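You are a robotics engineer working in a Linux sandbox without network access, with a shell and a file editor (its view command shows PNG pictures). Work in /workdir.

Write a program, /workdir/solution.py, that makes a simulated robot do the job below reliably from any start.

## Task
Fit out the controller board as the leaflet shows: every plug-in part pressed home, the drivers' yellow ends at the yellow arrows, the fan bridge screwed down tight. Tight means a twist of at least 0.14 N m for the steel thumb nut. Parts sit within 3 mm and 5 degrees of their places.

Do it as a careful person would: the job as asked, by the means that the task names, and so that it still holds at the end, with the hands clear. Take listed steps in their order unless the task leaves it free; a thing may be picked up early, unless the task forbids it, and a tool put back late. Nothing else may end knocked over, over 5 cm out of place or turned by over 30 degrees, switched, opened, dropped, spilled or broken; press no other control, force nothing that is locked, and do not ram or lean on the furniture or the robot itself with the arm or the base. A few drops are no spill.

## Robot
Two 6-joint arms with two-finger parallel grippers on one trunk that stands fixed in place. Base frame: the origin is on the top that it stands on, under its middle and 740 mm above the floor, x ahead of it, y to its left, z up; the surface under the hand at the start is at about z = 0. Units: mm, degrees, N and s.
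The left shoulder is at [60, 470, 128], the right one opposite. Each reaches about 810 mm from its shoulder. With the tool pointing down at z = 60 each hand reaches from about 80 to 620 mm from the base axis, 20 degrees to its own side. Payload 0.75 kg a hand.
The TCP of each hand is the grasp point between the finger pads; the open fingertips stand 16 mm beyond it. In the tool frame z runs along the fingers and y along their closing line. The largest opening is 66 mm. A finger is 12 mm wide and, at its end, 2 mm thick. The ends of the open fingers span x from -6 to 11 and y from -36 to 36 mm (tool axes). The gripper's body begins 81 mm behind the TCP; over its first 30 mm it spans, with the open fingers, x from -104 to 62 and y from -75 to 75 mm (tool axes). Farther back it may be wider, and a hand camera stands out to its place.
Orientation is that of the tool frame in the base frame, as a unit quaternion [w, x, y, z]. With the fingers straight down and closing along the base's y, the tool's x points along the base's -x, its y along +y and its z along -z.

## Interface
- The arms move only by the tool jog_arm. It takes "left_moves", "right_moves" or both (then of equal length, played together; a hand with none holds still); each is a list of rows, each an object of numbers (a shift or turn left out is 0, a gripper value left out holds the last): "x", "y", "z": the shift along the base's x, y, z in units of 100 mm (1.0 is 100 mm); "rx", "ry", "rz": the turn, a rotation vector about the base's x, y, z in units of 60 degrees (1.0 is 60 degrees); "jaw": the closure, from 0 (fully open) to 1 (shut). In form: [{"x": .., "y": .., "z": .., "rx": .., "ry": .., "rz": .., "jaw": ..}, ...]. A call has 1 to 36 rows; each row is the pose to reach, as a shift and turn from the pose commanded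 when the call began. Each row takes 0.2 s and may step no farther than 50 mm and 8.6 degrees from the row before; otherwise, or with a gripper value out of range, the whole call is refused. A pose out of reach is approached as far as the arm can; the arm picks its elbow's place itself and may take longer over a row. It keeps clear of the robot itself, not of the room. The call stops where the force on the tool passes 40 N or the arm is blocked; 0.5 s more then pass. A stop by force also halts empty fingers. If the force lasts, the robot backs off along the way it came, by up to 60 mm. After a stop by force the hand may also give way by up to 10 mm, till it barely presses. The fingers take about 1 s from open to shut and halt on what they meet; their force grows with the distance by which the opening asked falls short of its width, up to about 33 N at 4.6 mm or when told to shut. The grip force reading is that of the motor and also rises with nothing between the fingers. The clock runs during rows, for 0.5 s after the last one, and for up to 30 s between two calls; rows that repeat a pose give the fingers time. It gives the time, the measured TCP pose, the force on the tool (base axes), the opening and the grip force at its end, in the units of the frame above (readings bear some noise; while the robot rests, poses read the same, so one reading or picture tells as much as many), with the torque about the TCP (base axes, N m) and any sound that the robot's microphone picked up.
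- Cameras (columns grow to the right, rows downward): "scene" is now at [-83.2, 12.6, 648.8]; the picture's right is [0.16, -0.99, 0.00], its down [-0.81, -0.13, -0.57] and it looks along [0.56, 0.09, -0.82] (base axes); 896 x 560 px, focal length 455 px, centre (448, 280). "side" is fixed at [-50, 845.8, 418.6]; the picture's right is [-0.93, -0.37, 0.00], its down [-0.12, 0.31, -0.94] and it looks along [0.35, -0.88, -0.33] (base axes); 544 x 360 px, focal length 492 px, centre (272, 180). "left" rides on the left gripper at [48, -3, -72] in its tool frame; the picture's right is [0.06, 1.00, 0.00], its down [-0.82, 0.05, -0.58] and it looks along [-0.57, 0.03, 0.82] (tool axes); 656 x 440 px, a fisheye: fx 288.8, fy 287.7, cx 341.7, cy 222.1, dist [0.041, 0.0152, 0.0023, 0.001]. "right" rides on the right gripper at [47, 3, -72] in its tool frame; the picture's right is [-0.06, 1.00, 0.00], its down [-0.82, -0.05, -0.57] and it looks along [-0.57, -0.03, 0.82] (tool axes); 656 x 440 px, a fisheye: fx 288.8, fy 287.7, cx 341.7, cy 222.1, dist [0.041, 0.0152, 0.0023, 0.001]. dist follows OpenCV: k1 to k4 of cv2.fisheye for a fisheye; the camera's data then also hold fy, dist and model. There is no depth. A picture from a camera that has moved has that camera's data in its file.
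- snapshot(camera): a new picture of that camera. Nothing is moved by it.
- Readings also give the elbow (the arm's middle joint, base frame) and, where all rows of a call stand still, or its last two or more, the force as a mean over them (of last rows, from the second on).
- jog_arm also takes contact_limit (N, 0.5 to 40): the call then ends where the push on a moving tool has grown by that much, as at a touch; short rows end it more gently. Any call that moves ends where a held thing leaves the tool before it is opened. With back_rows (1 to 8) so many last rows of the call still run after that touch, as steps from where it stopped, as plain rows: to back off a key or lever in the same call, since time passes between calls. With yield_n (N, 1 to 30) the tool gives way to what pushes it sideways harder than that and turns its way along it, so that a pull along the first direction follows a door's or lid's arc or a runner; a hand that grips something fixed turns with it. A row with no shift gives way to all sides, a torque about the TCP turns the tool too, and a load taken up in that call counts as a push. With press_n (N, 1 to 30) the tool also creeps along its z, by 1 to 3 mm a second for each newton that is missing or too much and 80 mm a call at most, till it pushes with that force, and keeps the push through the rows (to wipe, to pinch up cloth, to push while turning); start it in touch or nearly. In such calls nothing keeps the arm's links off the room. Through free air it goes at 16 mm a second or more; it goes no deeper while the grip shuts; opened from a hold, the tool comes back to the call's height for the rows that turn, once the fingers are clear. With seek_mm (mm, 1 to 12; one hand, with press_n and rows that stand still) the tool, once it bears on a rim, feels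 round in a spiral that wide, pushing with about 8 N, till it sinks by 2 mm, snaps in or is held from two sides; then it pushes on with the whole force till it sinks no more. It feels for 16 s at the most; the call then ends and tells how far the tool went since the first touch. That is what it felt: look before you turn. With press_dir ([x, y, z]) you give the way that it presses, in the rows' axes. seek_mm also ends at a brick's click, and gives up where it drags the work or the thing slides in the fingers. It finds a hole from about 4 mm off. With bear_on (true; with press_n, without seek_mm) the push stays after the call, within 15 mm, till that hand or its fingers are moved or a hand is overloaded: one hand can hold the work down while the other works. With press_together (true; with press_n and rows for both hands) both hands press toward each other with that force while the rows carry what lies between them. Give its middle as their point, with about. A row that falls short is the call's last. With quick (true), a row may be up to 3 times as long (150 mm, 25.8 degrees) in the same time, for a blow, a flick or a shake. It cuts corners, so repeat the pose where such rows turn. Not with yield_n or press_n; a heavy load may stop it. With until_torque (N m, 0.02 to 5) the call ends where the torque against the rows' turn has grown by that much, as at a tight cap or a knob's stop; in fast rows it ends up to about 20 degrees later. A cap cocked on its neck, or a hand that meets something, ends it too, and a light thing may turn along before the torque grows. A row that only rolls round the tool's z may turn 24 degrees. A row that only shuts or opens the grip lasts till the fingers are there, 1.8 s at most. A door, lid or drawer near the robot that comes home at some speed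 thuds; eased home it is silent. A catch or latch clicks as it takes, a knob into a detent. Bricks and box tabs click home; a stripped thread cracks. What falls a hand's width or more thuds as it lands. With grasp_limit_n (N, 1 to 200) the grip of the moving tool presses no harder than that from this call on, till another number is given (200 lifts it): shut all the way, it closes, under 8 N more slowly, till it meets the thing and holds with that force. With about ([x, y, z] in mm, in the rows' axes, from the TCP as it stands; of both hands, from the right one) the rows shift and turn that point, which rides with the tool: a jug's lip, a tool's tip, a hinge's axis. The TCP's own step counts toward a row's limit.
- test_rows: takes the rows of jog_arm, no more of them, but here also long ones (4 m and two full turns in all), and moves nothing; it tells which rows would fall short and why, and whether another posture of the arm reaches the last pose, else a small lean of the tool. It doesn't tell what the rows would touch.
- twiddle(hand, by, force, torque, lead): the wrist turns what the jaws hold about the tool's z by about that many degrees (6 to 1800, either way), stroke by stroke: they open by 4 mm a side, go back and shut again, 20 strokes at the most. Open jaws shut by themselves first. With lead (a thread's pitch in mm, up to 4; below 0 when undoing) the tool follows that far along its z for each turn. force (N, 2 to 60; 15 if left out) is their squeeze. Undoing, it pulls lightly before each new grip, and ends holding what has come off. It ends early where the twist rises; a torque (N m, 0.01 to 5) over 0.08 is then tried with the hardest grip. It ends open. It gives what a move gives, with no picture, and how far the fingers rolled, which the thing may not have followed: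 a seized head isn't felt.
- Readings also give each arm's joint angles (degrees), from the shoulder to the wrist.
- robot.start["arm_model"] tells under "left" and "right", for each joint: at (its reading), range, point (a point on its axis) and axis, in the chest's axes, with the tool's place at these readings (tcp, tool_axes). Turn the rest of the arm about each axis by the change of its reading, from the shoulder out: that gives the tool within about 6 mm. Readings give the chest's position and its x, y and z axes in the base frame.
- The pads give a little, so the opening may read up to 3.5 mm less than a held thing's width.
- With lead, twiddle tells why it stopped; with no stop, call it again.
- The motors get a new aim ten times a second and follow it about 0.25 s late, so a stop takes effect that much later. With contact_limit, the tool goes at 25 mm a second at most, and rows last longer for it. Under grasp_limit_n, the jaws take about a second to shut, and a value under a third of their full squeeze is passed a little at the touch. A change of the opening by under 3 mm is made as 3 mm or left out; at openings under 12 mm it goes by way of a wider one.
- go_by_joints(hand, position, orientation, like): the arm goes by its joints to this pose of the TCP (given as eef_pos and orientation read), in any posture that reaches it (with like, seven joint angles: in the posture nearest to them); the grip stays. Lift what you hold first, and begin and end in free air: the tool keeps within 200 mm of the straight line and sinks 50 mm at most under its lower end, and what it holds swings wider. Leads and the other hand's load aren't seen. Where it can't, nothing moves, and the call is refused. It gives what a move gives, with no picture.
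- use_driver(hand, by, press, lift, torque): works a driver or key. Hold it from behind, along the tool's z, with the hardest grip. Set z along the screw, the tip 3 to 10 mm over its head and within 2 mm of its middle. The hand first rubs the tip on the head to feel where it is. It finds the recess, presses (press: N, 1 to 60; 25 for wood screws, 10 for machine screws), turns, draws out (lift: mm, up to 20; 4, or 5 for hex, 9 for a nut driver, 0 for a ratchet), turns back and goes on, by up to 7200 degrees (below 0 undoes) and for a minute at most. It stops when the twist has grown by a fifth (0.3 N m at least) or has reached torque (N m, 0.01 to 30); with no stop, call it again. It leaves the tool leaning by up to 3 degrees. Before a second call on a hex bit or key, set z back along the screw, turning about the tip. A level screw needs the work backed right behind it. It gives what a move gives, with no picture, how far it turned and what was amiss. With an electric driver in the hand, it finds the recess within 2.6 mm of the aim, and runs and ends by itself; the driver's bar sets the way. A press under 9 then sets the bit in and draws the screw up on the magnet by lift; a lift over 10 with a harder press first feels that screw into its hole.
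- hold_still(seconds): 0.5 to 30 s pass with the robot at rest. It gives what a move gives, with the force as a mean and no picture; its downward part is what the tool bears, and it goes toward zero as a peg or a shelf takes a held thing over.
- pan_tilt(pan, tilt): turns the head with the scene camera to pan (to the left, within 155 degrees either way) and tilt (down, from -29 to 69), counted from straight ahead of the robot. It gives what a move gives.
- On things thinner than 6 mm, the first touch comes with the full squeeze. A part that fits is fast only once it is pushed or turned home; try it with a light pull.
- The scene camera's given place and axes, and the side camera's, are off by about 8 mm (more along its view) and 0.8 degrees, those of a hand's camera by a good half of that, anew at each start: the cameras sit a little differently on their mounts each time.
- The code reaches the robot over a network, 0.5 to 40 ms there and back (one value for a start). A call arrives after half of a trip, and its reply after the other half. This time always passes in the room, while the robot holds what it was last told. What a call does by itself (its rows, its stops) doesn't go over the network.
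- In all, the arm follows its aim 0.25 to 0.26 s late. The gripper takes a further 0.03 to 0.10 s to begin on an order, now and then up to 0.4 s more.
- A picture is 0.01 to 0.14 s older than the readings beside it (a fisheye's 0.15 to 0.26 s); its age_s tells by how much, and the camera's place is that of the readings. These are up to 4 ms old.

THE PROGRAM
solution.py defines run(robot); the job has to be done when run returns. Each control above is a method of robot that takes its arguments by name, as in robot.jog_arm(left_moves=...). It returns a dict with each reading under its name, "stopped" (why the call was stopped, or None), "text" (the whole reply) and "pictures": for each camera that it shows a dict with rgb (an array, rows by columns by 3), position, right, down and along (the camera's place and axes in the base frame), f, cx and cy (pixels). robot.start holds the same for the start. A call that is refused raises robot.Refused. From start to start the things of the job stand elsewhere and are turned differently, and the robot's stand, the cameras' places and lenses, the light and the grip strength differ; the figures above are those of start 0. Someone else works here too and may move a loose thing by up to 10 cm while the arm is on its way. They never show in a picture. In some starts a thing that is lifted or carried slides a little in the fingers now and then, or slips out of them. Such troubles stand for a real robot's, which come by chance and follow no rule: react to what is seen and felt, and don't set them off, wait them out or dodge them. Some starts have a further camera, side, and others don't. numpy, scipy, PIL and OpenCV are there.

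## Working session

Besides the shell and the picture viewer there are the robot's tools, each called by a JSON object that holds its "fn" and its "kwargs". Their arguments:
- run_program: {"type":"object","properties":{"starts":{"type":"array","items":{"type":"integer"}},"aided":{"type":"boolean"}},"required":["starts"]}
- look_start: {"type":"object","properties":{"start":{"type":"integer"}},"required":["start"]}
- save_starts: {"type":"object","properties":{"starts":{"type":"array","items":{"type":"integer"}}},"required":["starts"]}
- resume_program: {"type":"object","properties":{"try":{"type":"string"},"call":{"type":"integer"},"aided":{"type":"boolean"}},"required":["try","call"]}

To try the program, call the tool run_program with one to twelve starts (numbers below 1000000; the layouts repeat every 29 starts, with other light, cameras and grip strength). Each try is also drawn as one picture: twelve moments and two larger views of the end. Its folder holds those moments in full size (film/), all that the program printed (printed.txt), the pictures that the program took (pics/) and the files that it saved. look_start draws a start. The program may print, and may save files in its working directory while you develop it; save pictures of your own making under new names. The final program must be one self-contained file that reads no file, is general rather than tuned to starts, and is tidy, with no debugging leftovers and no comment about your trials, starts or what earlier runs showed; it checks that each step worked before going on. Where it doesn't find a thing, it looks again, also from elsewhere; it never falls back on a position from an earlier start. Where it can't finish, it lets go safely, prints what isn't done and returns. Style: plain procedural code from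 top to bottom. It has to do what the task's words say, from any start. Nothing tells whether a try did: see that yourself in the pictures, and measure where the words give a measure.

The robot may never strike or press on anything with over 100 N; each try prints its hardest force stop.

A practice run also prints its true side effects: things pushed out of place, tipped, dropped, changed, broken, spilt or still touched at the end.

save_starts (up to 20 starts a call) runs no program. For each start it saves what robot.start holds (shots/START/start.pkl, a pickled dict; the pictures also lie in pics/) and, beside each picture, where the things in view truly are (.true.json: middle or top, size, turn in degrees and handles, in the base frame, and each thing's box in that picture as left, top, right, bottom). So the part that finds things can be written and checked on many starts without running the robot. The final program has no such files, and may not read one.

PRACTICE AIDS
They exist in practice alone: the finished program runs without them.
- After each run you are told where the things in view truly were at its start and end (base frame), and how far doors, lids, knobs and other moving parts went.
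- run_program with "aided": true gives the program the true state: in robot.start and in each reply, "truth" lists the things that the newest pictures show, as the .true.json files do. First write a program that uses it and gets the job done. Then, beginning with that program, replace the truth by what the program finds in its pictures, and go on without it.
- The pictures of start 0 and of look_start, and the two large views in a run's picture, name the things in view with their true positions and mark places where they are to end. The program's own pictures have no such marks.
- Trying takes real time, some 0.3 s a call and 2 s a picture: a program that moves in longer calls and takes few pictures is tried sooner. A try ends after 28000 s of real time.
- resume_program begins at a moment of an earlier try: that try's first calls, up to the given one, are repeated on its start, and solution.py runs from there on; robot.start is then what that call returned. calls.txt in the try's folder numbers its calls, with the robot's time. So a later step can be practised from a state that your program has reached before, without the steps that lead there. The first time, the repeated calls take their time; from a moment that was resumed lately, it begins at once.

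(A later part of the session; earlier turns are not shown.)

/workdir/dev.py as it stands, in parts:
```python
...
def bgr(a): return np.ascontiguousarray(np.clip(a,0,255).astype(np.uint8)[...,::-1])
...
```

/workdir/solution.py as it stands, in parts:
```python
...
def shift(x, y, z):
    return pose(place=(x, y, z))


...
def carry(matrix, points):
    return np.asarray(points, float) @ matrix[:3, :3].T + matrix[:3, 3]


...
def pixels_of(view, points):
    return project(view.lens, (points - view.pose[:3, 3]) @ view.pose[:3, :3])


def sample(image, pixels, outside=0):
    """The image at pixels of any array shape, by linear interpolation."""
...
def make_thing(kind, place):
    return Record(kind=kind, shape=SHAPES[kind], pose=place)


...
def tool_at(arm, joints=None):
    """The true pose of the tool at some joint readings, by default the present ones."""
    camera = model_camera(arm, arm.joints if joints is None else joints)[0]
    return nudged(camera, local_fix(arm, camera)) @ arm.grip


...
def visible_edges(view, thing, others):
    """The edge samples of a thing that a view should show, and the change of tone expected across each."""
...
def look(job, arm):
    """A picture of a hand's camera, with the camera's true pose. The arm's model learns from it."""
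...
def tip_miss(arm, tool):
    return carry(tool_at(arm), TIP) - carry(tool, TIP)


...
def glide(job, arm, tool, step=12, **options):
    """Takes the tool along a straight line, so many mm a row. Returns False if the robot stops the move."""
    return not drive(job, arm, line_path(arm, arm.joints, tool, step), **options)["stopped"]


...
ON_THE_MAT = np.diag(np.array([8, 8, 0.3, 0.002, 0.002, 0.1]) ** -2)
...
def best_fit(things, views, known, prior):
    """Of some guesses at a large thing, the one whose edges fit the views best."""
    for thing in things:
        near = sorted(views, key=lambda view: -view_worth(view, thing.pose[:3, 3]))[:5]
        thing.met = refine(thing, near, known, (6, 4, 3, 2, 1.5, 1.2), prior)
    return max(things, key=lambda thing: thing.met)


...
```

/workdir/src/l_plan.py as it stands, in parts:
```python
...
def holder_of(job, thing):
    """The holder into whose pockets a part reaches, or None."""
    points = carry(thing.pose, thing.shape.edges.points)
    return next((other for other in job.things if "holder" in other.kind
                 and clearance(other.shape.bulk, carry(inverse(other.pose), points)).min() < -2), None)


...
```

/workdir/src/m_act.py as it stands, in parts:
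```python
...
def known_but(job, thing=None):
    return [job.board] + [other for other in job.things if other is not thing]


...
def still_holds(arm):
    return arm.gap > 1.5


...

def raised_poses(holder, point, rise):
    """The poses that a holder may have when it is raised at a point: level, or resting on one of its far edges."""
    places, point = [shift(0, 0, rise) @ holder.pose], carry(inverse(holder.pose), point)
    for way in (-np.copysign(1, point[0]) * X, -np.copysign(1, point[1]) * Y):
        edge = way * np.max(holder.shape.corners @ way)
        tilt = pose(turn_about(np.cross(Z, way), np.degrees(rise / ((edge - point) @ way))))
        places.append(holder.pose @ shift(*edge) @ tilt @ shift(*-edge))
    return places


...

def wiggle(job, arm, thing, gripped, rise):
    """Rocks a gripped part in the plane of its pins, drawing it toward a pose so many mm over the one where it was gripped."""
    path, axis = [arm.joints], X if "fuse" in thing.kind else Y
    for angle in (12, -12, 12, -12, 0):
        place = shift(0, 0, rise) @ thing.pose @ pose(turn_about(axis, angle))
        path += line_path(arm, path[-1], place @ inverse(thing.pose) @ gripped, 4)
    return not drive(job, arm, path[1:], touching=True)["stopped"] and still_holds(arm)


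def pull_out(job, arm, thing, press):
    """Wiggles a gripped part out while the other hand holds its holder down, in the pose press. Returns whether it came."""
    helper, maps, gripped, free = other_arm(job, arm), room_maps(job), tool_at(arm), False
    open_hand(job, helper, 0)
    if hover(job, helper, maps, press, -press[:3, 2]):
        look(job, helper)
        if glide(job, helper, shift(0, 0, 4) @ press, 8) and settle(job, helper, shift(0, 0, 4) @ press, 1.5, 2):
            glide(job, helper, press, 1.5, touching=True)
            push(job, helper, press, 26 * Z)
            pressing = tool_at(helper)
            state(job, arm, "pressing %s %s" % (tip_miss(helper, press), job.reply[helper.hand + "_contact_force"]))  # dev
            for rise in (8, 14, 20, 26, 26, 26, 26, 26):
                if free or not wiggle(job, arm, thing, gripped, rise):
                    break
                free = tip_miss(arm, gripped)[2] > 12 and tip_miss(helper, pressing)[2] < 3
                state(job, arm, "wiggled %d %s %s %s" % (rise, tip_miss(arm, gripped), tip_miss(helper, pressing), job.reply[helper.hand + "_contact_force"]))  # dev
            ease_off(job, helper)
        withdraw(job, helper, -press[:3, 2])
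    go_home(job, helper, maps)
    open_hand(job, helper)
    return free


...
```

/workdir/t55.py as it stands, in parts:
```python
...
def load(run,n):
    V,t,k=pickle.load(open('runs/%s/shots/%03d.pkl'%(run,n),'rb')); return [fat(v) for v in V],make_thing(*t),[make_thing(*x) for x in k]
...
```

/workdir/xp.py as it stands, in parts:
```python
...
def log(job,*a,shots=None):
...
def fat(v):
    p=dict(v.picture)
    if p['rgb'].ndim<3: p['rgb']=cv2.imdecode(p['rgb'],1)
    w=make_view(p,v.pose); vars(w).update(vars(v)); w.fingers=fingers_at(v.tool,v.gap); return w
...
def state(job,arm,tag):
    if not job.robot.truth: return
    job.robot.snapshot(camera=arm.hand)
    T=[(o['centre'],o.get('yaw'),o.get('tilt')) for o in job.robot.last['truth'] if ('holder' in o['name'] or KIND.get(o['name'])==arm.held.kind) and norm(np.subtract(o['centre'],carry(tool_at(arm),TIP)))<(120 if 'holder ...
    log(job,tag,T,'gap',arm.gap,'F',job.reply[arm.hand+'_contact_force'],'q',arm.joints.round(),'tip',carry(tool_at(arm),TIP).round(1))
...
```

View /tmp/w2.png

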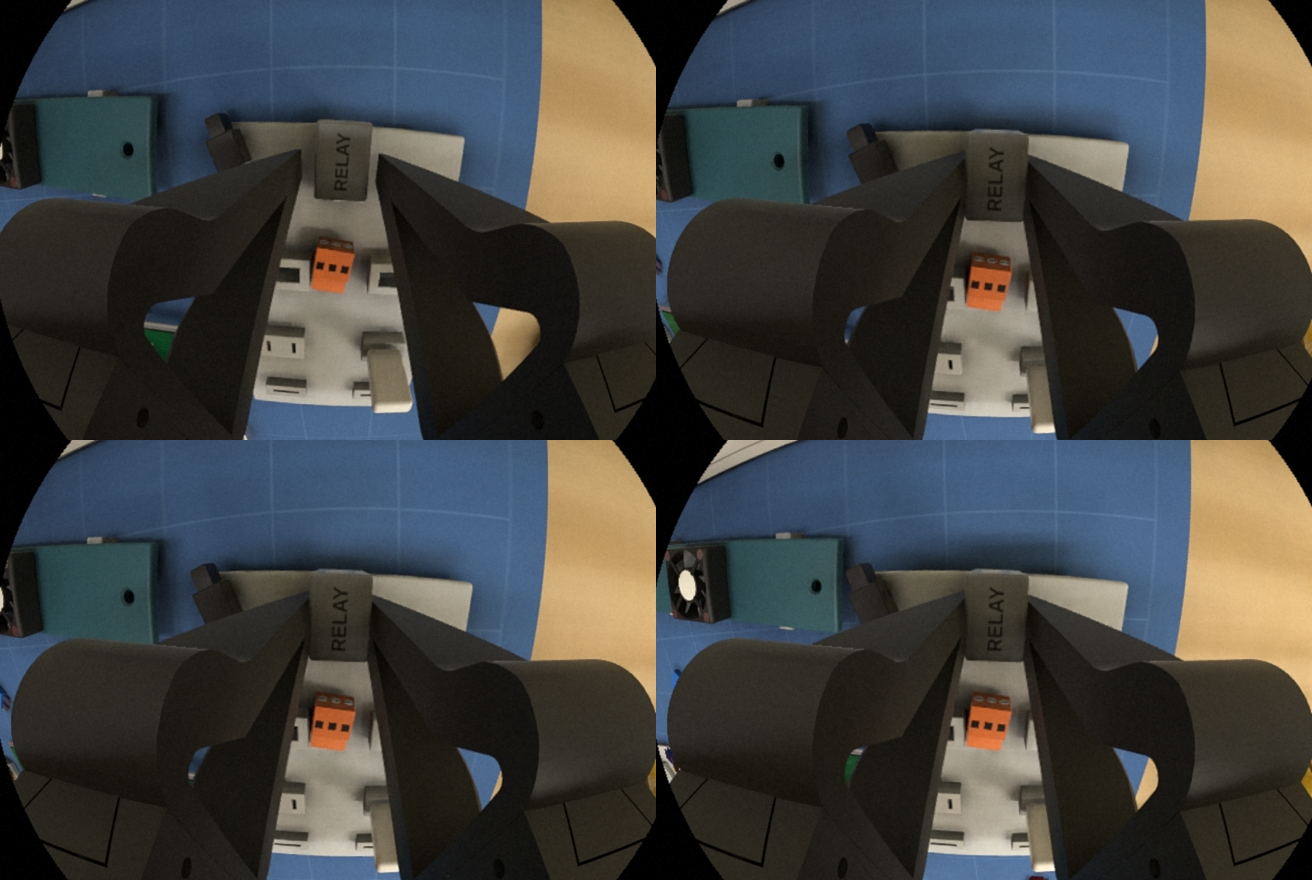

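```bash
cd /workdir && grep -n "holder lying" runs/038_start41/log.txt; sed -n 3,14p runs/038_start41/log.txt | cut -c1-200; python3 -c "
from xp import *
ims=[]
for n in (3,4):
    views,(kind,p),known=pickle.load(open(f'runs/038_start41/shots/{n:03d}.pkl','rb')); v=fat(views[0]); ims.append(bgr(v.picture['rgb'])); print(kind,v.tool[:3,3],v.located)
cv2.imwrite('/tmp/w3.png',np.hstack(ims))
"; sed -n 60,84p src/e_edges.py; grep -n "^def make_view" -A14 src/g_look.py; grep -n "^def sample" -A9 src/a_geometry.py
```

```text
10:113/87/32 holder lying 0.20 hanging 0.34 rise 7.1 #4
277:1427/1011/141 holder lying 0.68 hanging 0.13 rise 11.0 #78
55/62/28 === task 0 driver 
89/71/29 inspect driver trust 0.46 met 0.62 ok #1
89/71/32 plan left  worth 2.50 hold 1.00 margin 3.0 slant 0 width 12.7 up [0. 0. 1.] 
97/74/32 reach left 11 met 0.66 [-0.2  0.1  0.1  0.4  1.1 -0.2] fix [-0.2  0.1 -0.2 -0.2  0.1  0.1] #2
104/80/32 reach left 0 met 0.66 [-0.3 -0.1  0.2  0.2  1.   0. ] fix [-0.3  0.4 -0.3  0.  -0.   0.1] #3
110/84/32 at grip [-0.07  0.78  1.31] gap 21.6 F [1.9, -0.7, -0.8] 
111/85/32 shut 11.8 of 12.7 
113/87/32 holder lying 0.20 hanging 0.34 rise 7.1 #4
136/105/35 held left met 0.37 trust 0.07 gap 11.8 moved [-0.2  0.6  2.5 -0.8  0.8 -1.4] true [250.0, 5.0, 121.0] yaw 76.0 tilt 41, off [ 0.8 -0.6 -1.7] tilt 41 #5
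136/105/35 goal slant 1 room 3.0 
146/111/35 lined 10.1 [-0.16  0.13 -0.77] 0.2 deg fix [-0.5  0.8  0.1  0.1  0.1 -0. ] 
153/117/35 lined 7.3 [-0.44  0.29 -0.32] 0.1 deg fix [-0.2  0.4  0.3  0.  -0.1 -0. ] 
driver [295.88 377.02  46.24] False
driver holder [297.25 372.26  45.27] True
    middle = pixels_of(view, points)
    sideways = pixels_of(view, points + across * sizes) - middle
    lengthways = pixels_of(view, points + np.cross(across, unit(points - eye)) * sizes) - middle
    lengthways *= np.minimum(edges.spans, 9)[:, None] / 3
    steps = np.arange(-np.ceil(2 * reach) - 3, np.ceil(2 * reach) + 4) / 2
    pixels = middle[:, None, None] + steps[:, None, None] * sideways[:, None, None] \
        + np.array([-1, 0, 1])[:, None] * lengthways[:, None, None]
    profile = sample(view.sharp, pixels).mean(2)
    slopes = (profile[:, 3:-1] + profile[:, 4:] - profile[:, 1:-3] - profile[:, :-4]) / 3
    to_tones = 0.5 / np.sqrt(profile[:, 3:-3] + 4)
    before, here, after = (norm(part * to_tones, axis=2) for part in (slopes[:, :-2], slopes[:, 1:-1], slopes[:, 2:]))
    agreement = np.einsum("nsk,nk->ns", slopes[:, 1:-1] * to_tones, unit(edges.changes)) / (here + 1e-6)
    sureness = np.clip(norm(edges.changes, axis=1, keepdims=True) / 2.5, 0, 1)
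    offsets = steps[3:-3] + 0.25 * (before - after) / np.minimum(before + after - 2 * here, -1e-6)
    scores = ((here > before) & (here >= after)) * here ** 2 / (here ** 2 + view.grain ** 2) * here ** 0.25
    scores *= 1 - sureness * np.clip(0.55 - agreement, 0, 0.95)
    best = (scores * np.exp(-0.5 * (steps[3:-3] / (0.6 * reach)) ** 2)).argmax(1)
    rows = np.arange(len(best))
    weights = np.minimum(scores[rows, best], 1) * np.minimum(edges.spans, 6) / 6
    moves = np.c_[across, np.cross(points - place[:3, 3], across)] / sizes
    return np.clip(offsets[rows, best], -reach, reach), weights, moves


def tapered(misses, width):
    return np.maximum(0, 1 - (misses / width) ** 2) ** 2
12:def make_view(picture, camera):
13-    """A picture with its colours balanced on the mat."""
14-    lens = Record(focal=np.array([picture["f"], picture.get("fy", picture["f"])]),
15-                  centre=np.array([picture["cx"], picture["cy"]]), dist=picture.get("dist"))
16-    image = picture["rgb"].astype(np.float32)
17-    field = field_of_view(*image.shape[:2], *lens.centre, np.inf if lens.dist is None else 1.11 * lens.focal[0])
18-    valid = field > 0
19-    mat = (mat_mask(image) > 0) & valid
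20-    gains = PAINT_COLOURS[0] / np.median(image[mat], 0) if mat.sum() > 3000 else np.ones(3)
21-    noise = 1.5 * np.median(np.abs(image - blur(image, 1.0))[valid]) * gains.mean()
22-    balanced = (image * gains).astype(np.float32)
23-    return Record(lens=lens, pose=camera, valid=field, fingers=[], grain=0.3 + 0.03 * noise,
24-                  smooth=cv2.convertScaleAbs(blur(balanced, 0.55 + 0.08 * noise)), sharp=blur(balanced, 0.5))
25-
26-
216:def sample(image, pixels, outside=0):
217-    """The image at pixels of any array shape, by linear interpolation."""
218-    flat = np.asarray(pixels, np.float32).reshape(-1, 2)
219-    count = len(flat)
220-    padded = np.zeros((count // 512 + 1, 512, 2), np.float32)
221-    padded.reshape(-1, 2)[:count] = flat
222-    values = cv2.remap(image, padded, None, cv2.INTER_LINEAR, borderValue=(outside,) * 4)
223-    return values.reshape(-1, *image.shape[2:])[:count].reshape(*np.shape(pixels)[:-1], *image.shape[2:])
224-
225-
```

View /tmp/w3.png

```text
read_image /tmp/w3.png failed: ret.returncode=1, ret.stderr=b'convert: the picture is 1x240011 pixels; each side may be at most 4096\n'
```

```bash
cd /workdir && python3 - <<'EOF'
p='/workdir/src/m_act.py'; t=open(p).read()
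a=t.index('def raised_poses('); b=t.index('def wiggle('); c=t.index('def pull_out(')
wig=t[b:c]
t=t[:a]+wig+'''def stays_down(holder, known, before, after):
    """Whether two views from a rising hand show a holder where it lies on the mat, and not going along with the hand."""
    edges = visible_edges(before, holder, known)
    points = carry(holder.pose, edges.points)[:, None] + np.linspace(-1.5, 1.5, 7)[:, None] * edges.across[:, None]
    looks = sample(before.sharp, pixels_of(before, points))
    along, down = (np.std(sample(after.sharp, pixels_of(view, points)) - looks, 1).mean(1) for view in (before, after))
    lying = best_fit([make_thing(holder.kind, holder.pose)], [after], known, ON_THE_MAT)
    open("log.txt", "a").write("  votes down %d along %d of %d lying %.2f\\n" % (np.sum(2 * down < along), np.sum(2 * along < down), len(down), lying.met))  # dev
    return np.sum(2 * down < along) >= np.sum(2 * along < down) * (1 if lying.met > 0.45 else 2)


def comes_free(job, arm, thing):
    """Lifts a gripped part a little if it reaches into a holder's pocket. Returns whether the holder stays down."""
    holder, gripped = holder_of(job, thing), tool_at(arm)
    if holder is None:
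        return True
    before = look(job, arm)
    glide(job, arm, shift(0, 0, 11) @ gripped, 3, touching=True)
    for rise in (16, 20, None):
        after = look(job, arm)
        held = make_thing(thing.kind, after.tool @ arm.held.in_hand)
        log(job, "lifted", tip_miss(arm, gripped), shots=([before, after], holder, known_but(job, holder)))  # dev
        state(job, arm, "  truth")  # dev
        if (tip_miss(arm, gripped)[2] > 6 or not rise) and stays_down(holder, [*known_but(job, holder), held], before, after):
            return True
        if not (rise and wiggle(job, arm, thing, gripped, rise)):
            return not still_holds(arm)


'''+t[c:]
open(p,'w').write(t)
EOF
cp exp_pull.py.txt solution.py
python3 -c "
from xp import *
ims=[]
for n in (3,4):
    views,(kind,p),known=pickle.load(open(f'runs/038_start41/shots/{n:03d}.pkl','rb')); v=fat(views[0]); ims.append(bgr(v.smooth))
cv2.imwrite('/tmp/w3.png',np.hstack(ims))
"; grep CHECKPOINT runs/038_start41/log.txt | head -3
```

```text
CHECKPOINT 62 task driver
CHECKPOINT 145 task driver
CHECKPOINT 411 task driver
```

{"fn": "resume_program", "kwargs": {"try": "032_start63", "call": 86, "aided": true}}

```text
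start 63: the program ran to its end; ended at 241 s after 92 calls; force stops 0; side effects: ctl relay is still touched; picture: runs/051_start63/film.png
truly, at the start (base frame, mm): fan bridge middle [460.0, 165.0, 23.0], turned -99.0 degrees; stepper driver middle [227.0, 372.0, 18.0], turned -85.0 degrees; stepper driver middle [170.0, 298.0, 14.0], turned -52.0 degrees; stepper driver middle [478.0, 347.0, 12.0], turned 15.0 degrees; stepper driver middle [309.0, 315.0, 14.0], turned 58.0 degrees; red fuse middle [182.0, -30.0, 3.0], turned 163.0 degrees; blue fuse middle [386.0, 263.0, 3.0], turned 136.0 degrees; grey relay middle [441.0, -4.0, 24.0], turned -4.0 degrees; memory stick middle [343.0, -25.0, 28.0], turned -94.0 degrees; green terminal plug middle [197.0, 98.0, 6.0], turned -35.0 degrees; orange terminal plug middle [392.0, 0.0, 12.0], turned 79.0 degrees; black terminal plug middle [447.0, 41.0, 11.0], turned 58.0 degrees; steel thumb nut middle [130.0, 197.0, 7.0], turned -54.0 degrees; steel thumb nut middle [403.0, 339.0, 7.0], turned 177.0 degrees; red scrap tray middle [295.0, 472.0, 12.0], turned -90.0 degrees; motor pinion middle [280.0, 595.0, 60.0], turned to 0.0 degrees (shut 0.0, open 360.0)
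truly, at the end (base frame, mm): fan bridge middle [456.0, 170.0, 23.0], turned -98.0 degrees; stepper driver middle [227.0, 372.0, 18.0], turned -85.0 degrees; stepper driver middle [170.0, 298.0, 14.0], turned -52.0 degrees; stepper driver middle [478.0, 347.0, 12.0], turned 15.0 degrees; stepper driver middle [309.0, 315.0, 14.0], turned 58.0 degrees; red fuse middle [182.0, -30.0, 3.0], turned 163.0 degrees; blue fuse middle [386.0, 263.0, 3.0], turned 136.0 degrees; grey relay middle [441.0, -5.0, 47.0], turned -1.0 degrees; memory stick middle [343.0, -32.0, 35.0], turned -91.0 degrees; green terminal plug middle [197.0, 98.0, 6.0], turned -35.0 degrees; orange terminal plug middle [394.0, -4.0, 25.0], turned 82.0 degrees; black terminal plug middle [446.0, 32.0, 30.0], turned 179.0 degrees; steel thumb nut middle [130.0, 197.0, 7.0], turned -54.0 degrees; steel thumb nut middle [403.0, 339.0, 7.0], turned 177.0 degrees; plug holder middle [368.0, -6.0, 18.0], turned -91.0 degrees; bridge rest middle [460.0, 165.0, 6.0], turned -99.0 degrees
truly, parts that move: motor pinion turns from 0 (shut) to 360 (open) degrees: 0 at the start, 0 to 0 on the way, 0 at the end
  166 s  The relay is stuck in its holder.
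  174 s  Could not take up the relay.
```

```bash
cd /workdir && cp good_040.py.txt solution.py; for r in $(ls -d runs/051*); do echo "== $r"; cut -c1-260 $r/log.txt; cat $r/printed.txt | tail -8; done
```

```text
== runs/051_start63
131/101/2 inspect relay trust 0.25 met 0.66 ok #1
131/101/4 plan left  worth 2.29 hold 1.00 margin 3.0 slant 15 width 15.2 up [0.02 0.   1.  ] 
140/106/5 reach left 11 met 0.65 [ 0.1 -0.  -0.1  0.  -0.1 -0.3] fix [ 0.1  0.1 -0.2 -0.  -0.1 -0. ] #2
148/112/5 reach left 0 met 0.73 [ 0.2  0.   0.8 -0.2  0.3 -0.6] fix [-0.1  0.1 -0.2 -0.  -0.1 -0. ] #3
154/116/5 at grip [-1.39 -1.24  0.68] gap 24.3 F [-4.0, 5.9, -1.1] 
155/117/5 shut 14.4 of 15.2 
157/120/5 lifted [0.56 1.92 8.67] #4
157/121/5   truth [([442.0, -1.0, 28.0], -3.0, 0), ([367.0, 2.0, 11.0], -93.0, 1)] gap 14.4 F [6.4, -7.7, -1.4] q [  55.  -26.   32.  -13.   77. -126.] tip [436.4  -2.2  28.5] 
  votes down 11 along 33 of 121 lying 0.41
161/123/6 lifted [-1.51  2.27  0.55] #5
161/124/6   truth [([441.0, -1.0, 24.0], -3.0, 1), ([366.0, 3.0, 8.0], -93.0, 0)] gap 14.4 F [-0.1, -1.4, -3.2] q [  55.  -25.   31.  -12.   78. -126.] tip [434.3  -1.9  20.3] 
166/126/6 lifted [-1.81  2.48  8.01] #6
166/127/6   truth [([441.0, -1.0, 32.0], -3.0, 1), ([366.0, 3.0, 15.0], -93.0, 1)] gap 14.4 F [2.1, -3.9, -3.9] q [  56.  -26.   30.  -13.   79. -126.] tip [434.   -1.6  27.8] 
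  votes down 9 along 39 of 126 lying 0.26
166/127/6 lift failed 14.4 
174/131/6 take failed 
CHECKPOINT 131 fetched
185/142/7 inspect relay trust 0.22 met 0.60 ok #7
185/142/10 plan left  worth 2.74 hold 1.00 margin 3.0 slant 44 width 23.0 up [ 0.03 -0.    1.  ] 
194/147/10 reach left 11 met 0.66 [ 0.2 -0.1 -0.2 -1.  -0.8  0.1] fix [-0.2  0.1 -0.4 -0.1  0.1  0. ] #8
201/153/10 reach left 0 met 0.65 [ 0.3 -0.  -0.4 -0.9 -0.8  0.5] fix [-0.   0.2 -0.8 -0.1  0.1  0. ] #9
204/155/10 at grip [-0.02 -0.21 -0.33] gap 31.8 F [2.3, -1.7, 0.1] 
205/156/10 shut 21.9 of 23.0 
217/165/11 pressing [-4.33 -3.53 -0.91] [2.4, 13.4, 27.8] [([441.0, -5.0, 24.0], -4.0, 0), ([366.0, -2.0, 8.0], -93.0, 0)] gap 21.9 F [1.9, -4.5, -0.8] q [ 40. -39.  65.  50.  46.  96.] tip [434.7  -7.5  31.4] 
222/167/11 wiggled 8 [-2.59 -0.01  6.31] [ 1.3  -5.7   0.16] [-1.3, 6.1, 30.4] [([442.0, -5.0, 27.0], -2.0, 5), ([367.0, -6.0, 8.0], -91.0, 0)] gap 21.9 F [-1.6, 0.7, -0.2] q [ 40. -39.  65.  49.  47.  97.] tip [435.   -5.3  37.7] 
226/169/11 wiggled 14 [-1.81  0.28 10.02] [ 1.69 -6.52  0.13] [-0.6, 3.8, 30.3] [([442.0, -6.0, 29.0], -2.0, 5), ([368.0, -6.0, 8.0], -92.0, 0)] gap 21.9 F [1.1, -0.2, 1.1] q [ 40. -40.  65.  49.  47.  98.] tip [435.8  -5.   41.4] 
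231/171/11 wiggled 20 [-2.36 -0.94 15.36] [ 1.99 -7.17  0.28] [-0.9, 5.2, 28.4] [([442.0, -7.0, 29.0], -1.0, 3), ([368.0, -7.0, 8.0], -92.0, 0)] gap 21.9 F [0.4, -0.2, 0.2] q [ 40. -40.  64.  48.  48.  99.] tip [435.3  -6.2  46.8] 
CHECKPOINT 177 fetched
241/178/11 FREE [([441.0, -5.0, 47.0], -1.0, 2), ([368.0, -6.0, 18.0], -91.0, 7)] gap 21.9 F [-1.7, 1.1, -3.4] q [ 40. -42.  63.  45.  50. 103.] tip [434.4  -4.2  65. ] 
  166 s  The relay is stuck in its holder.
  174 s  Could not take up the relay.
```

View /tmp/w3.png

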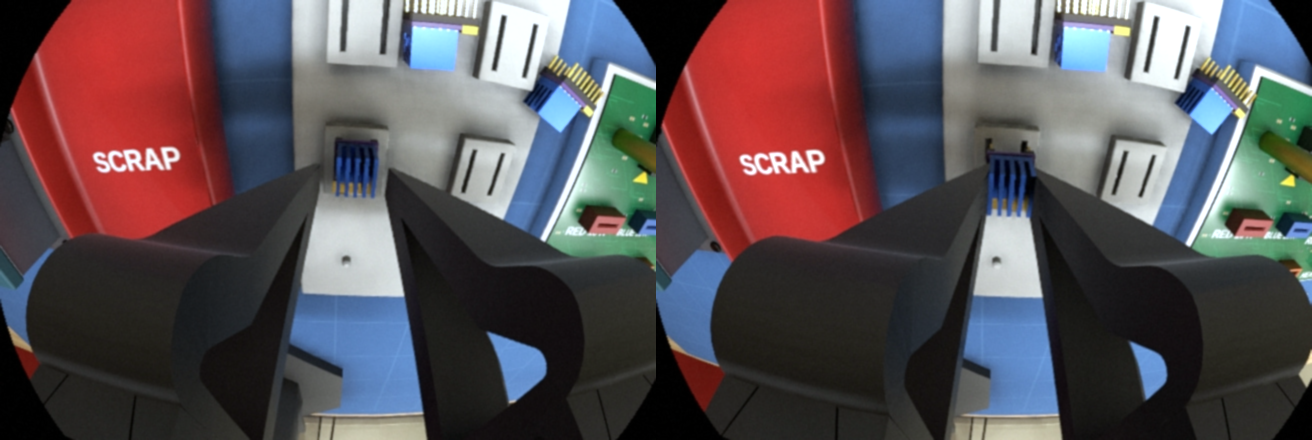

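```bash
cd /workdir && ls && wc -l src/* && cmp solution.py good_040.py.txt; diff -r src_040 src
```

```text
__pycache__
build.py
build_dev.py
crop.py
data
dev.py
e1.py
e2.py
e3.py
e50.py
e51.py
e52.py
e60.py
e61.py
e62.py
e63.py
e64.py
e65.py
e66.py
e67.py
edit.py
exp_prise.py.txt
exp_pull.py.txt
full.py
good_040.py.txt
ins.py
lg.sh
lint.py
mont.py
o11.txt
o2.txt
o3.txt
o8.txt
pics
runs
scan.py
shots
shots.py
solution.py
src
src_040
start0
t1.py
t10.py
t11.py
t12.py
t13.py
t14.py
t15.py
t16.py
t17.py
t18.py
t19.py
t2.py
t20.py
t21.py
t22.py
t23.py
t24.py
t25.py
t26.py
t27.py
t28.py
t29.py
t3.py
t30.py
t31.py
t32.py
t4.py
t40.py
t41.py
t42.py
t43.py
t44.py
t5.py
t50.py
t51.py
t52.py
t53.py
t54.py
t55.py
t6.py
t60.py
t61.py
t62.py
t63.py
t64.py
t65.py
t66.py
t67.py
t68.py
t69.py
t7.py
t70.py
t71.py
t72.py
t73.py
t74.py
t75.py
t76.py
t8.py
t80.py
t81.py
t82.py
t83.py
t9.py
t90.py
t91.py
t92.py
t93.py
t_fing.py
truth.pkl
v
why.py
wrap.py
xlib.py
xp.py
   227 src/a_geometry.py
   166 src/b_models.py
   146 src/c_arm.py
    77 src/d_grid.py
    84 src/e_edges.py
   273 src/f_search.py
   118 src/g_look.py
   151 src/h_move.py
   204 src/i_room.py
   117 src/j_travel.py
   250 src/k_find.py
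    51 src/k_survey.py
   213 src/l_plan.py
   391 src/m_act.py
   239 src/n_fit.py
   182 src/o_run.py
  2889 total
diff -r src_040/l_plan.py src/l_plan.py
172a173,213
> 
> 
> def holder_of(job, thing):
>     """The holder into whose pockets a part reaches, or None."""
>     points = carry(thing.pose, thing.shape.edges.points)
>     return next((other for other in job.things if "holder" in other.kind
>                  and clearance(other.shape.bulk, carry(inverse(other.pose), points)).min() < -2), None)
> 
> 
> def pressing_poses(arm, maps, holder, point):
>     """Poses in which a shut hand presses on a holder's plate, with the share of its push that holds against a pull at point."""
>     plate = holder.shape.firm[0].upper.max(0)
>     spots = np.array([(x, y, plate[2]) for x in range(-72, 73, 12) for y in range(-36, 37, 9)])
>     pulled = carry(inverse(holder.pose), point)
>     shares = np.min([(plate + side * spots)[:, :2] / (plate + side * pulled)[:2] for side in (1, -1)], (0, 2))
>     spots, shares = carry(holder.pose, spots[np.argsort(-shares)[:50]]), -np.sort(-shares)[:50]
>     outward = np.degrees(np.arctan2(point[1] - arm.shoulder[1], point[0] - arm.shoulder[0]))
>     turns = [turn_about(Z, outward + heading) @ turn_about(Y, -slant) @ frame(-Z, X) @ turn_about(Z, roll)
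>              for heading in (-45, 0, 45) for slant in (24, 33, 42) for roll in (0, 90, 180, 270)]
>     presses = Record(at=np.array([pose(turn, spot - turn @ TIP - Z * ((finger_points(0) - TIP) @ turn[2]).min())
>                                   for turn in turns for spot in spots]), shares=np.tile(shares, len(turns)))
>     presses = select(presses, reach_room(arm, presses.at) > 5)
>     presses = select(presses, in_batches(functools.partial(body_headroom, maps), 200, presses.at) > 4)
>     return select(presses, in_batches(functools.partial(finger_room, maps), 100, shift(0, 0, 1.5) @ presses.at,
>                                       np.zeros(len(presses.at))) > 2)
> 
> 
> def pulling_plan(job, thing):
>     """How one hand can pull a part that is stuck in a holder while the other holds that down, or None."""
>     holder, maps, grips, plans = holder_of(job, thing), room_maps(job, thing), grips_of(thing.kind), []
>     for arm in job.arms.values() if holder else ():
>         presses = pressing_poses(other_arm(job, arm), room_maps(job), holder, centre_of(thing))
>         picks = usable_grips(arm, maps, thing.pose, select(grips, grips.holds > 0.8), 50)
>         for index in np.unique(picks.tools[:, :3, :3].round(1), axis=0, return_index=True)[1] if len(presses.shares) else ():
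>             pick = select(picks, index)
>             apart = np.minimum(*(bodies_apart(shift(0, 0, rise) @ pick.at, presses.at) for rise in (0, 25)))
>             worths = np.where(apart > 20, pick.worths + 2 * presses.shares + 0.01 * np.minimum(apart, 40), -np.inf)
>             best = np.argsort(-worths)[:12]
>             best = best[(apart[best] > 20) & (hands_apart(pick.at, pick.widths, presses.at[best], np.zeros(len(best)), 100) > 15)]
>             plans += [Record(worth=worths[k], arm=arm, pick=pick, aside=False, press=presses.at[k]) for k in best[:1]]
>     return max(plans, key=lambda plan: plan.worth, default=None)
diff -r src_040/m_act.py src/m_act.py
220a221,240
> def wiggle(job, arm, thing, gripped, rise):
>     """Rocks a gripped part in the plane of its pins, drawing it toward a pose so many mm over the one where it was gripped."""
>     path, axis = [arm.joints], X if "fuse" in thing.kind else Y
>     for angle in (12, -12, 12, -12, 0):
>         place = shift(0, 0, rise) @ thing.pose @ pose(turn_about(axis, angle))
>         path += line_path(arm, path[-1], place @ inverse(thing.pose) @ gripped, 4)
>     return not drive(job, arm, path[1:], touching=True)["stopped"] and still_holds(arm)
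> 
> 
> def stays_down(holder, known, before, after):
>     """Whether two views from a rising hand show a holder where it lies on the mat, and not going along with the hand."""
>     edges = visible_edges(before, holder, known)
>     points = carry(holder.pose, edges.points)[:, None] + np.linspace(-1.5, 1.5, 7)[:, None] * edges.across[:, None]
>     looks = sample(before.sharp, pixels_of(before, points))
>     along, down = (np.std(sample(after.sharp, pixels_of(view, points)) - looks, 1).mean(1) for view in (before, after))
>     lying = best_fit([make_thing(holder.kind, holder.pose)], [after], known, ON_THE_MAT)
>     open("log.txt", "a").write("  votes down %d along %d of %d lying %.2f\n" % (np.sum(2 * down < along), np.sum(2 * along < down), len(down), lying.met))  # dev
>     return np.sum(2 * down < along) >= np.sum(2 * along < down) * (1 if lying.met > 0.45 else 2)
> 
> 
223,233c243,279
<     points = carry(thing.pose, thing.shape.edges.points)
<     for holder in [other for other in job.things if "holder" in other.kind]:
<         if clearance(holder.shape.bulk, carry(inverse(holder.pose), points)).min() < -2:
<             glide(job, arm, shift(0, 0, 10) @ tool_at(arm), 3, touching=True)
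<             views, known = [look(job, arm)], known_but(job, holder)
<             lying = best_fit([make_thing(holder.kind, holder.pose)], views, known, ON_THE_MAT)
<             hanging = best_fit([make_thing(holder.kind, shift(0, 0, 9) @ holder.pose)], views, known, FREE)
<             rise = (hanging.pose @ inverse(holder.pose) @ thing.pose - thing.pose)[2, 3]
<             log(job, "holder lying %.2f hanging %.2f rise %.1f" % (lying.met, hanging.met, rise), shots=(views, lying, known))  # dev
<             return rise < 5 or hanging.met < max(lying.met + 0.15, 0.44)
<     return True
---
>     holder, gripped = holder_of(job, thing), tool_at(arm)
>     if holder is None:
>         return True
>     before = look(job, arm)
>     glide(job, arm, shift(0, 0, 11) @ gripped, 3, touching=True)
>     for rise in (16, 20, None):
>         after = look(job, arm)
>         held = make_thing(thing.kind, after.tool @ arm.held.in_hand)
>         log(job, "lifted", tip_miss(arm, gripped), shots=([before, after], holder, known_but(job, holder)))  # dev
>         state(job, arm, "  truth")  # dev
>         if (tip_miss(arm, gripped)[2] > 6 or not rise) and stays_down(holder, [*known_but(job, holder), held], before, after):
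>             return True
>         if not (rise and wiggle(job, arm, thing, gripped, rise)):
>             return not still_holds(arm)
> 
> 
> def pull_out(job, arm, thing, press):
>     """Wiggles a gripped part out while the other hand holds its holder down, in the pose press. Returns whether it came."""
>     helper, maps, gripped, free = other_arm(job, arm), room_maps(job), tool_at(arm), False
>     open_hand(job, helper, 0)
>     if hover(job, helper, maps, press, -press[:3, 2]):
>         look(job, helper)
>         if glide(job, helper, shift(0, 0, 4) @ press, 8) and settle(job, helper, shift(0, 0, 4) @ press, 1.5, 2):
>             glide(job, helper, press, 1.5, touching=True)
>             push(job, helper, press, 26 * Z)
>             pressing = tool_at(helper)
>             state(job, arm, "pressing %s %s" % (tip_miss(helper, press), job.reply[helper.hand + "_contact_force"]))  # dev
>             for rise in (8, 14, 20, 26, 26, 26, 26, 26):
>                 if free or not wiggle(job, arm, thing, gripped, rise):
>                     break
>                 free = tip_miss(arm, gripped)[2] > 12 and tip_miss(helper, pressing)[2] < 3
>                 state(job, arm, "wiggled %d %s %s %s" % (rise, tip_miss(arm, gripped), tip_miss(helper, pressing), job.reply[helper.hand + "_contact_force"]))  # dev
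>             ease_off(job, helper)
>         withdraw(job, helper, -press[:3, 2])
>     go_home(job, helper, maps)
>     open_hand(job, helper)
>     return free
236,237c282,283
< def take_up(job, arm, thing, grip):
<     """Lifts a thing with this grip. Returns whether the hand has it."""
---
> def take_up(job, arm, thing, grip, press=None):
>     """Lifts a thing with this grip, the other hand holding its holder down if press is given. Returns whether the hand has it."""
245,246c291,292
<         if not comes_free(job, arm, thing):
<             job.jams += 1
---
>         if not (comes_free(job, arm, thing) if press is None else pull_out(job, arm, thing, press)):
>             job.jams.append(centre_of(thing))
diff -r src_040/o_run.py src/o_run.py
61c61,62
<     plan = best_plan(job, thing, goals)
---
>     stuck = any(norm(centre_of(thing) - spot) < 12 for spot in job.jams)
>     plan = (stuck and pulling_plan(job, thing)) or best_plan(job, thing, goals)
68c69
<     if not take_up(job, plan.arm, thing, plan.pick):
---
>     if not take_up(job, plan.arm, thing, plan.pick, getattr(plan, "press", None)):
92c93
<     left, checks, troubles, jams = job.arms["left"], 0, len(job.troubles), job.jams
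---
>     left, checks, troubles, jams = job.arms["left"], 0, len(job.troubles), len(job.jams)
111c112
<         elif job.jams > jams + 2:
---
>         elif len(job.jams) > jams + 2:
148c149
<                   tasks=[], troubles=[], free_spots=[], phantoms=[], surveys=0, jams=0, lost_at=None)
---
>                   tasks=[], troubles=[], free_spots=[], phantoms=[], surveys=0, jams=[], lost_at=None)
```

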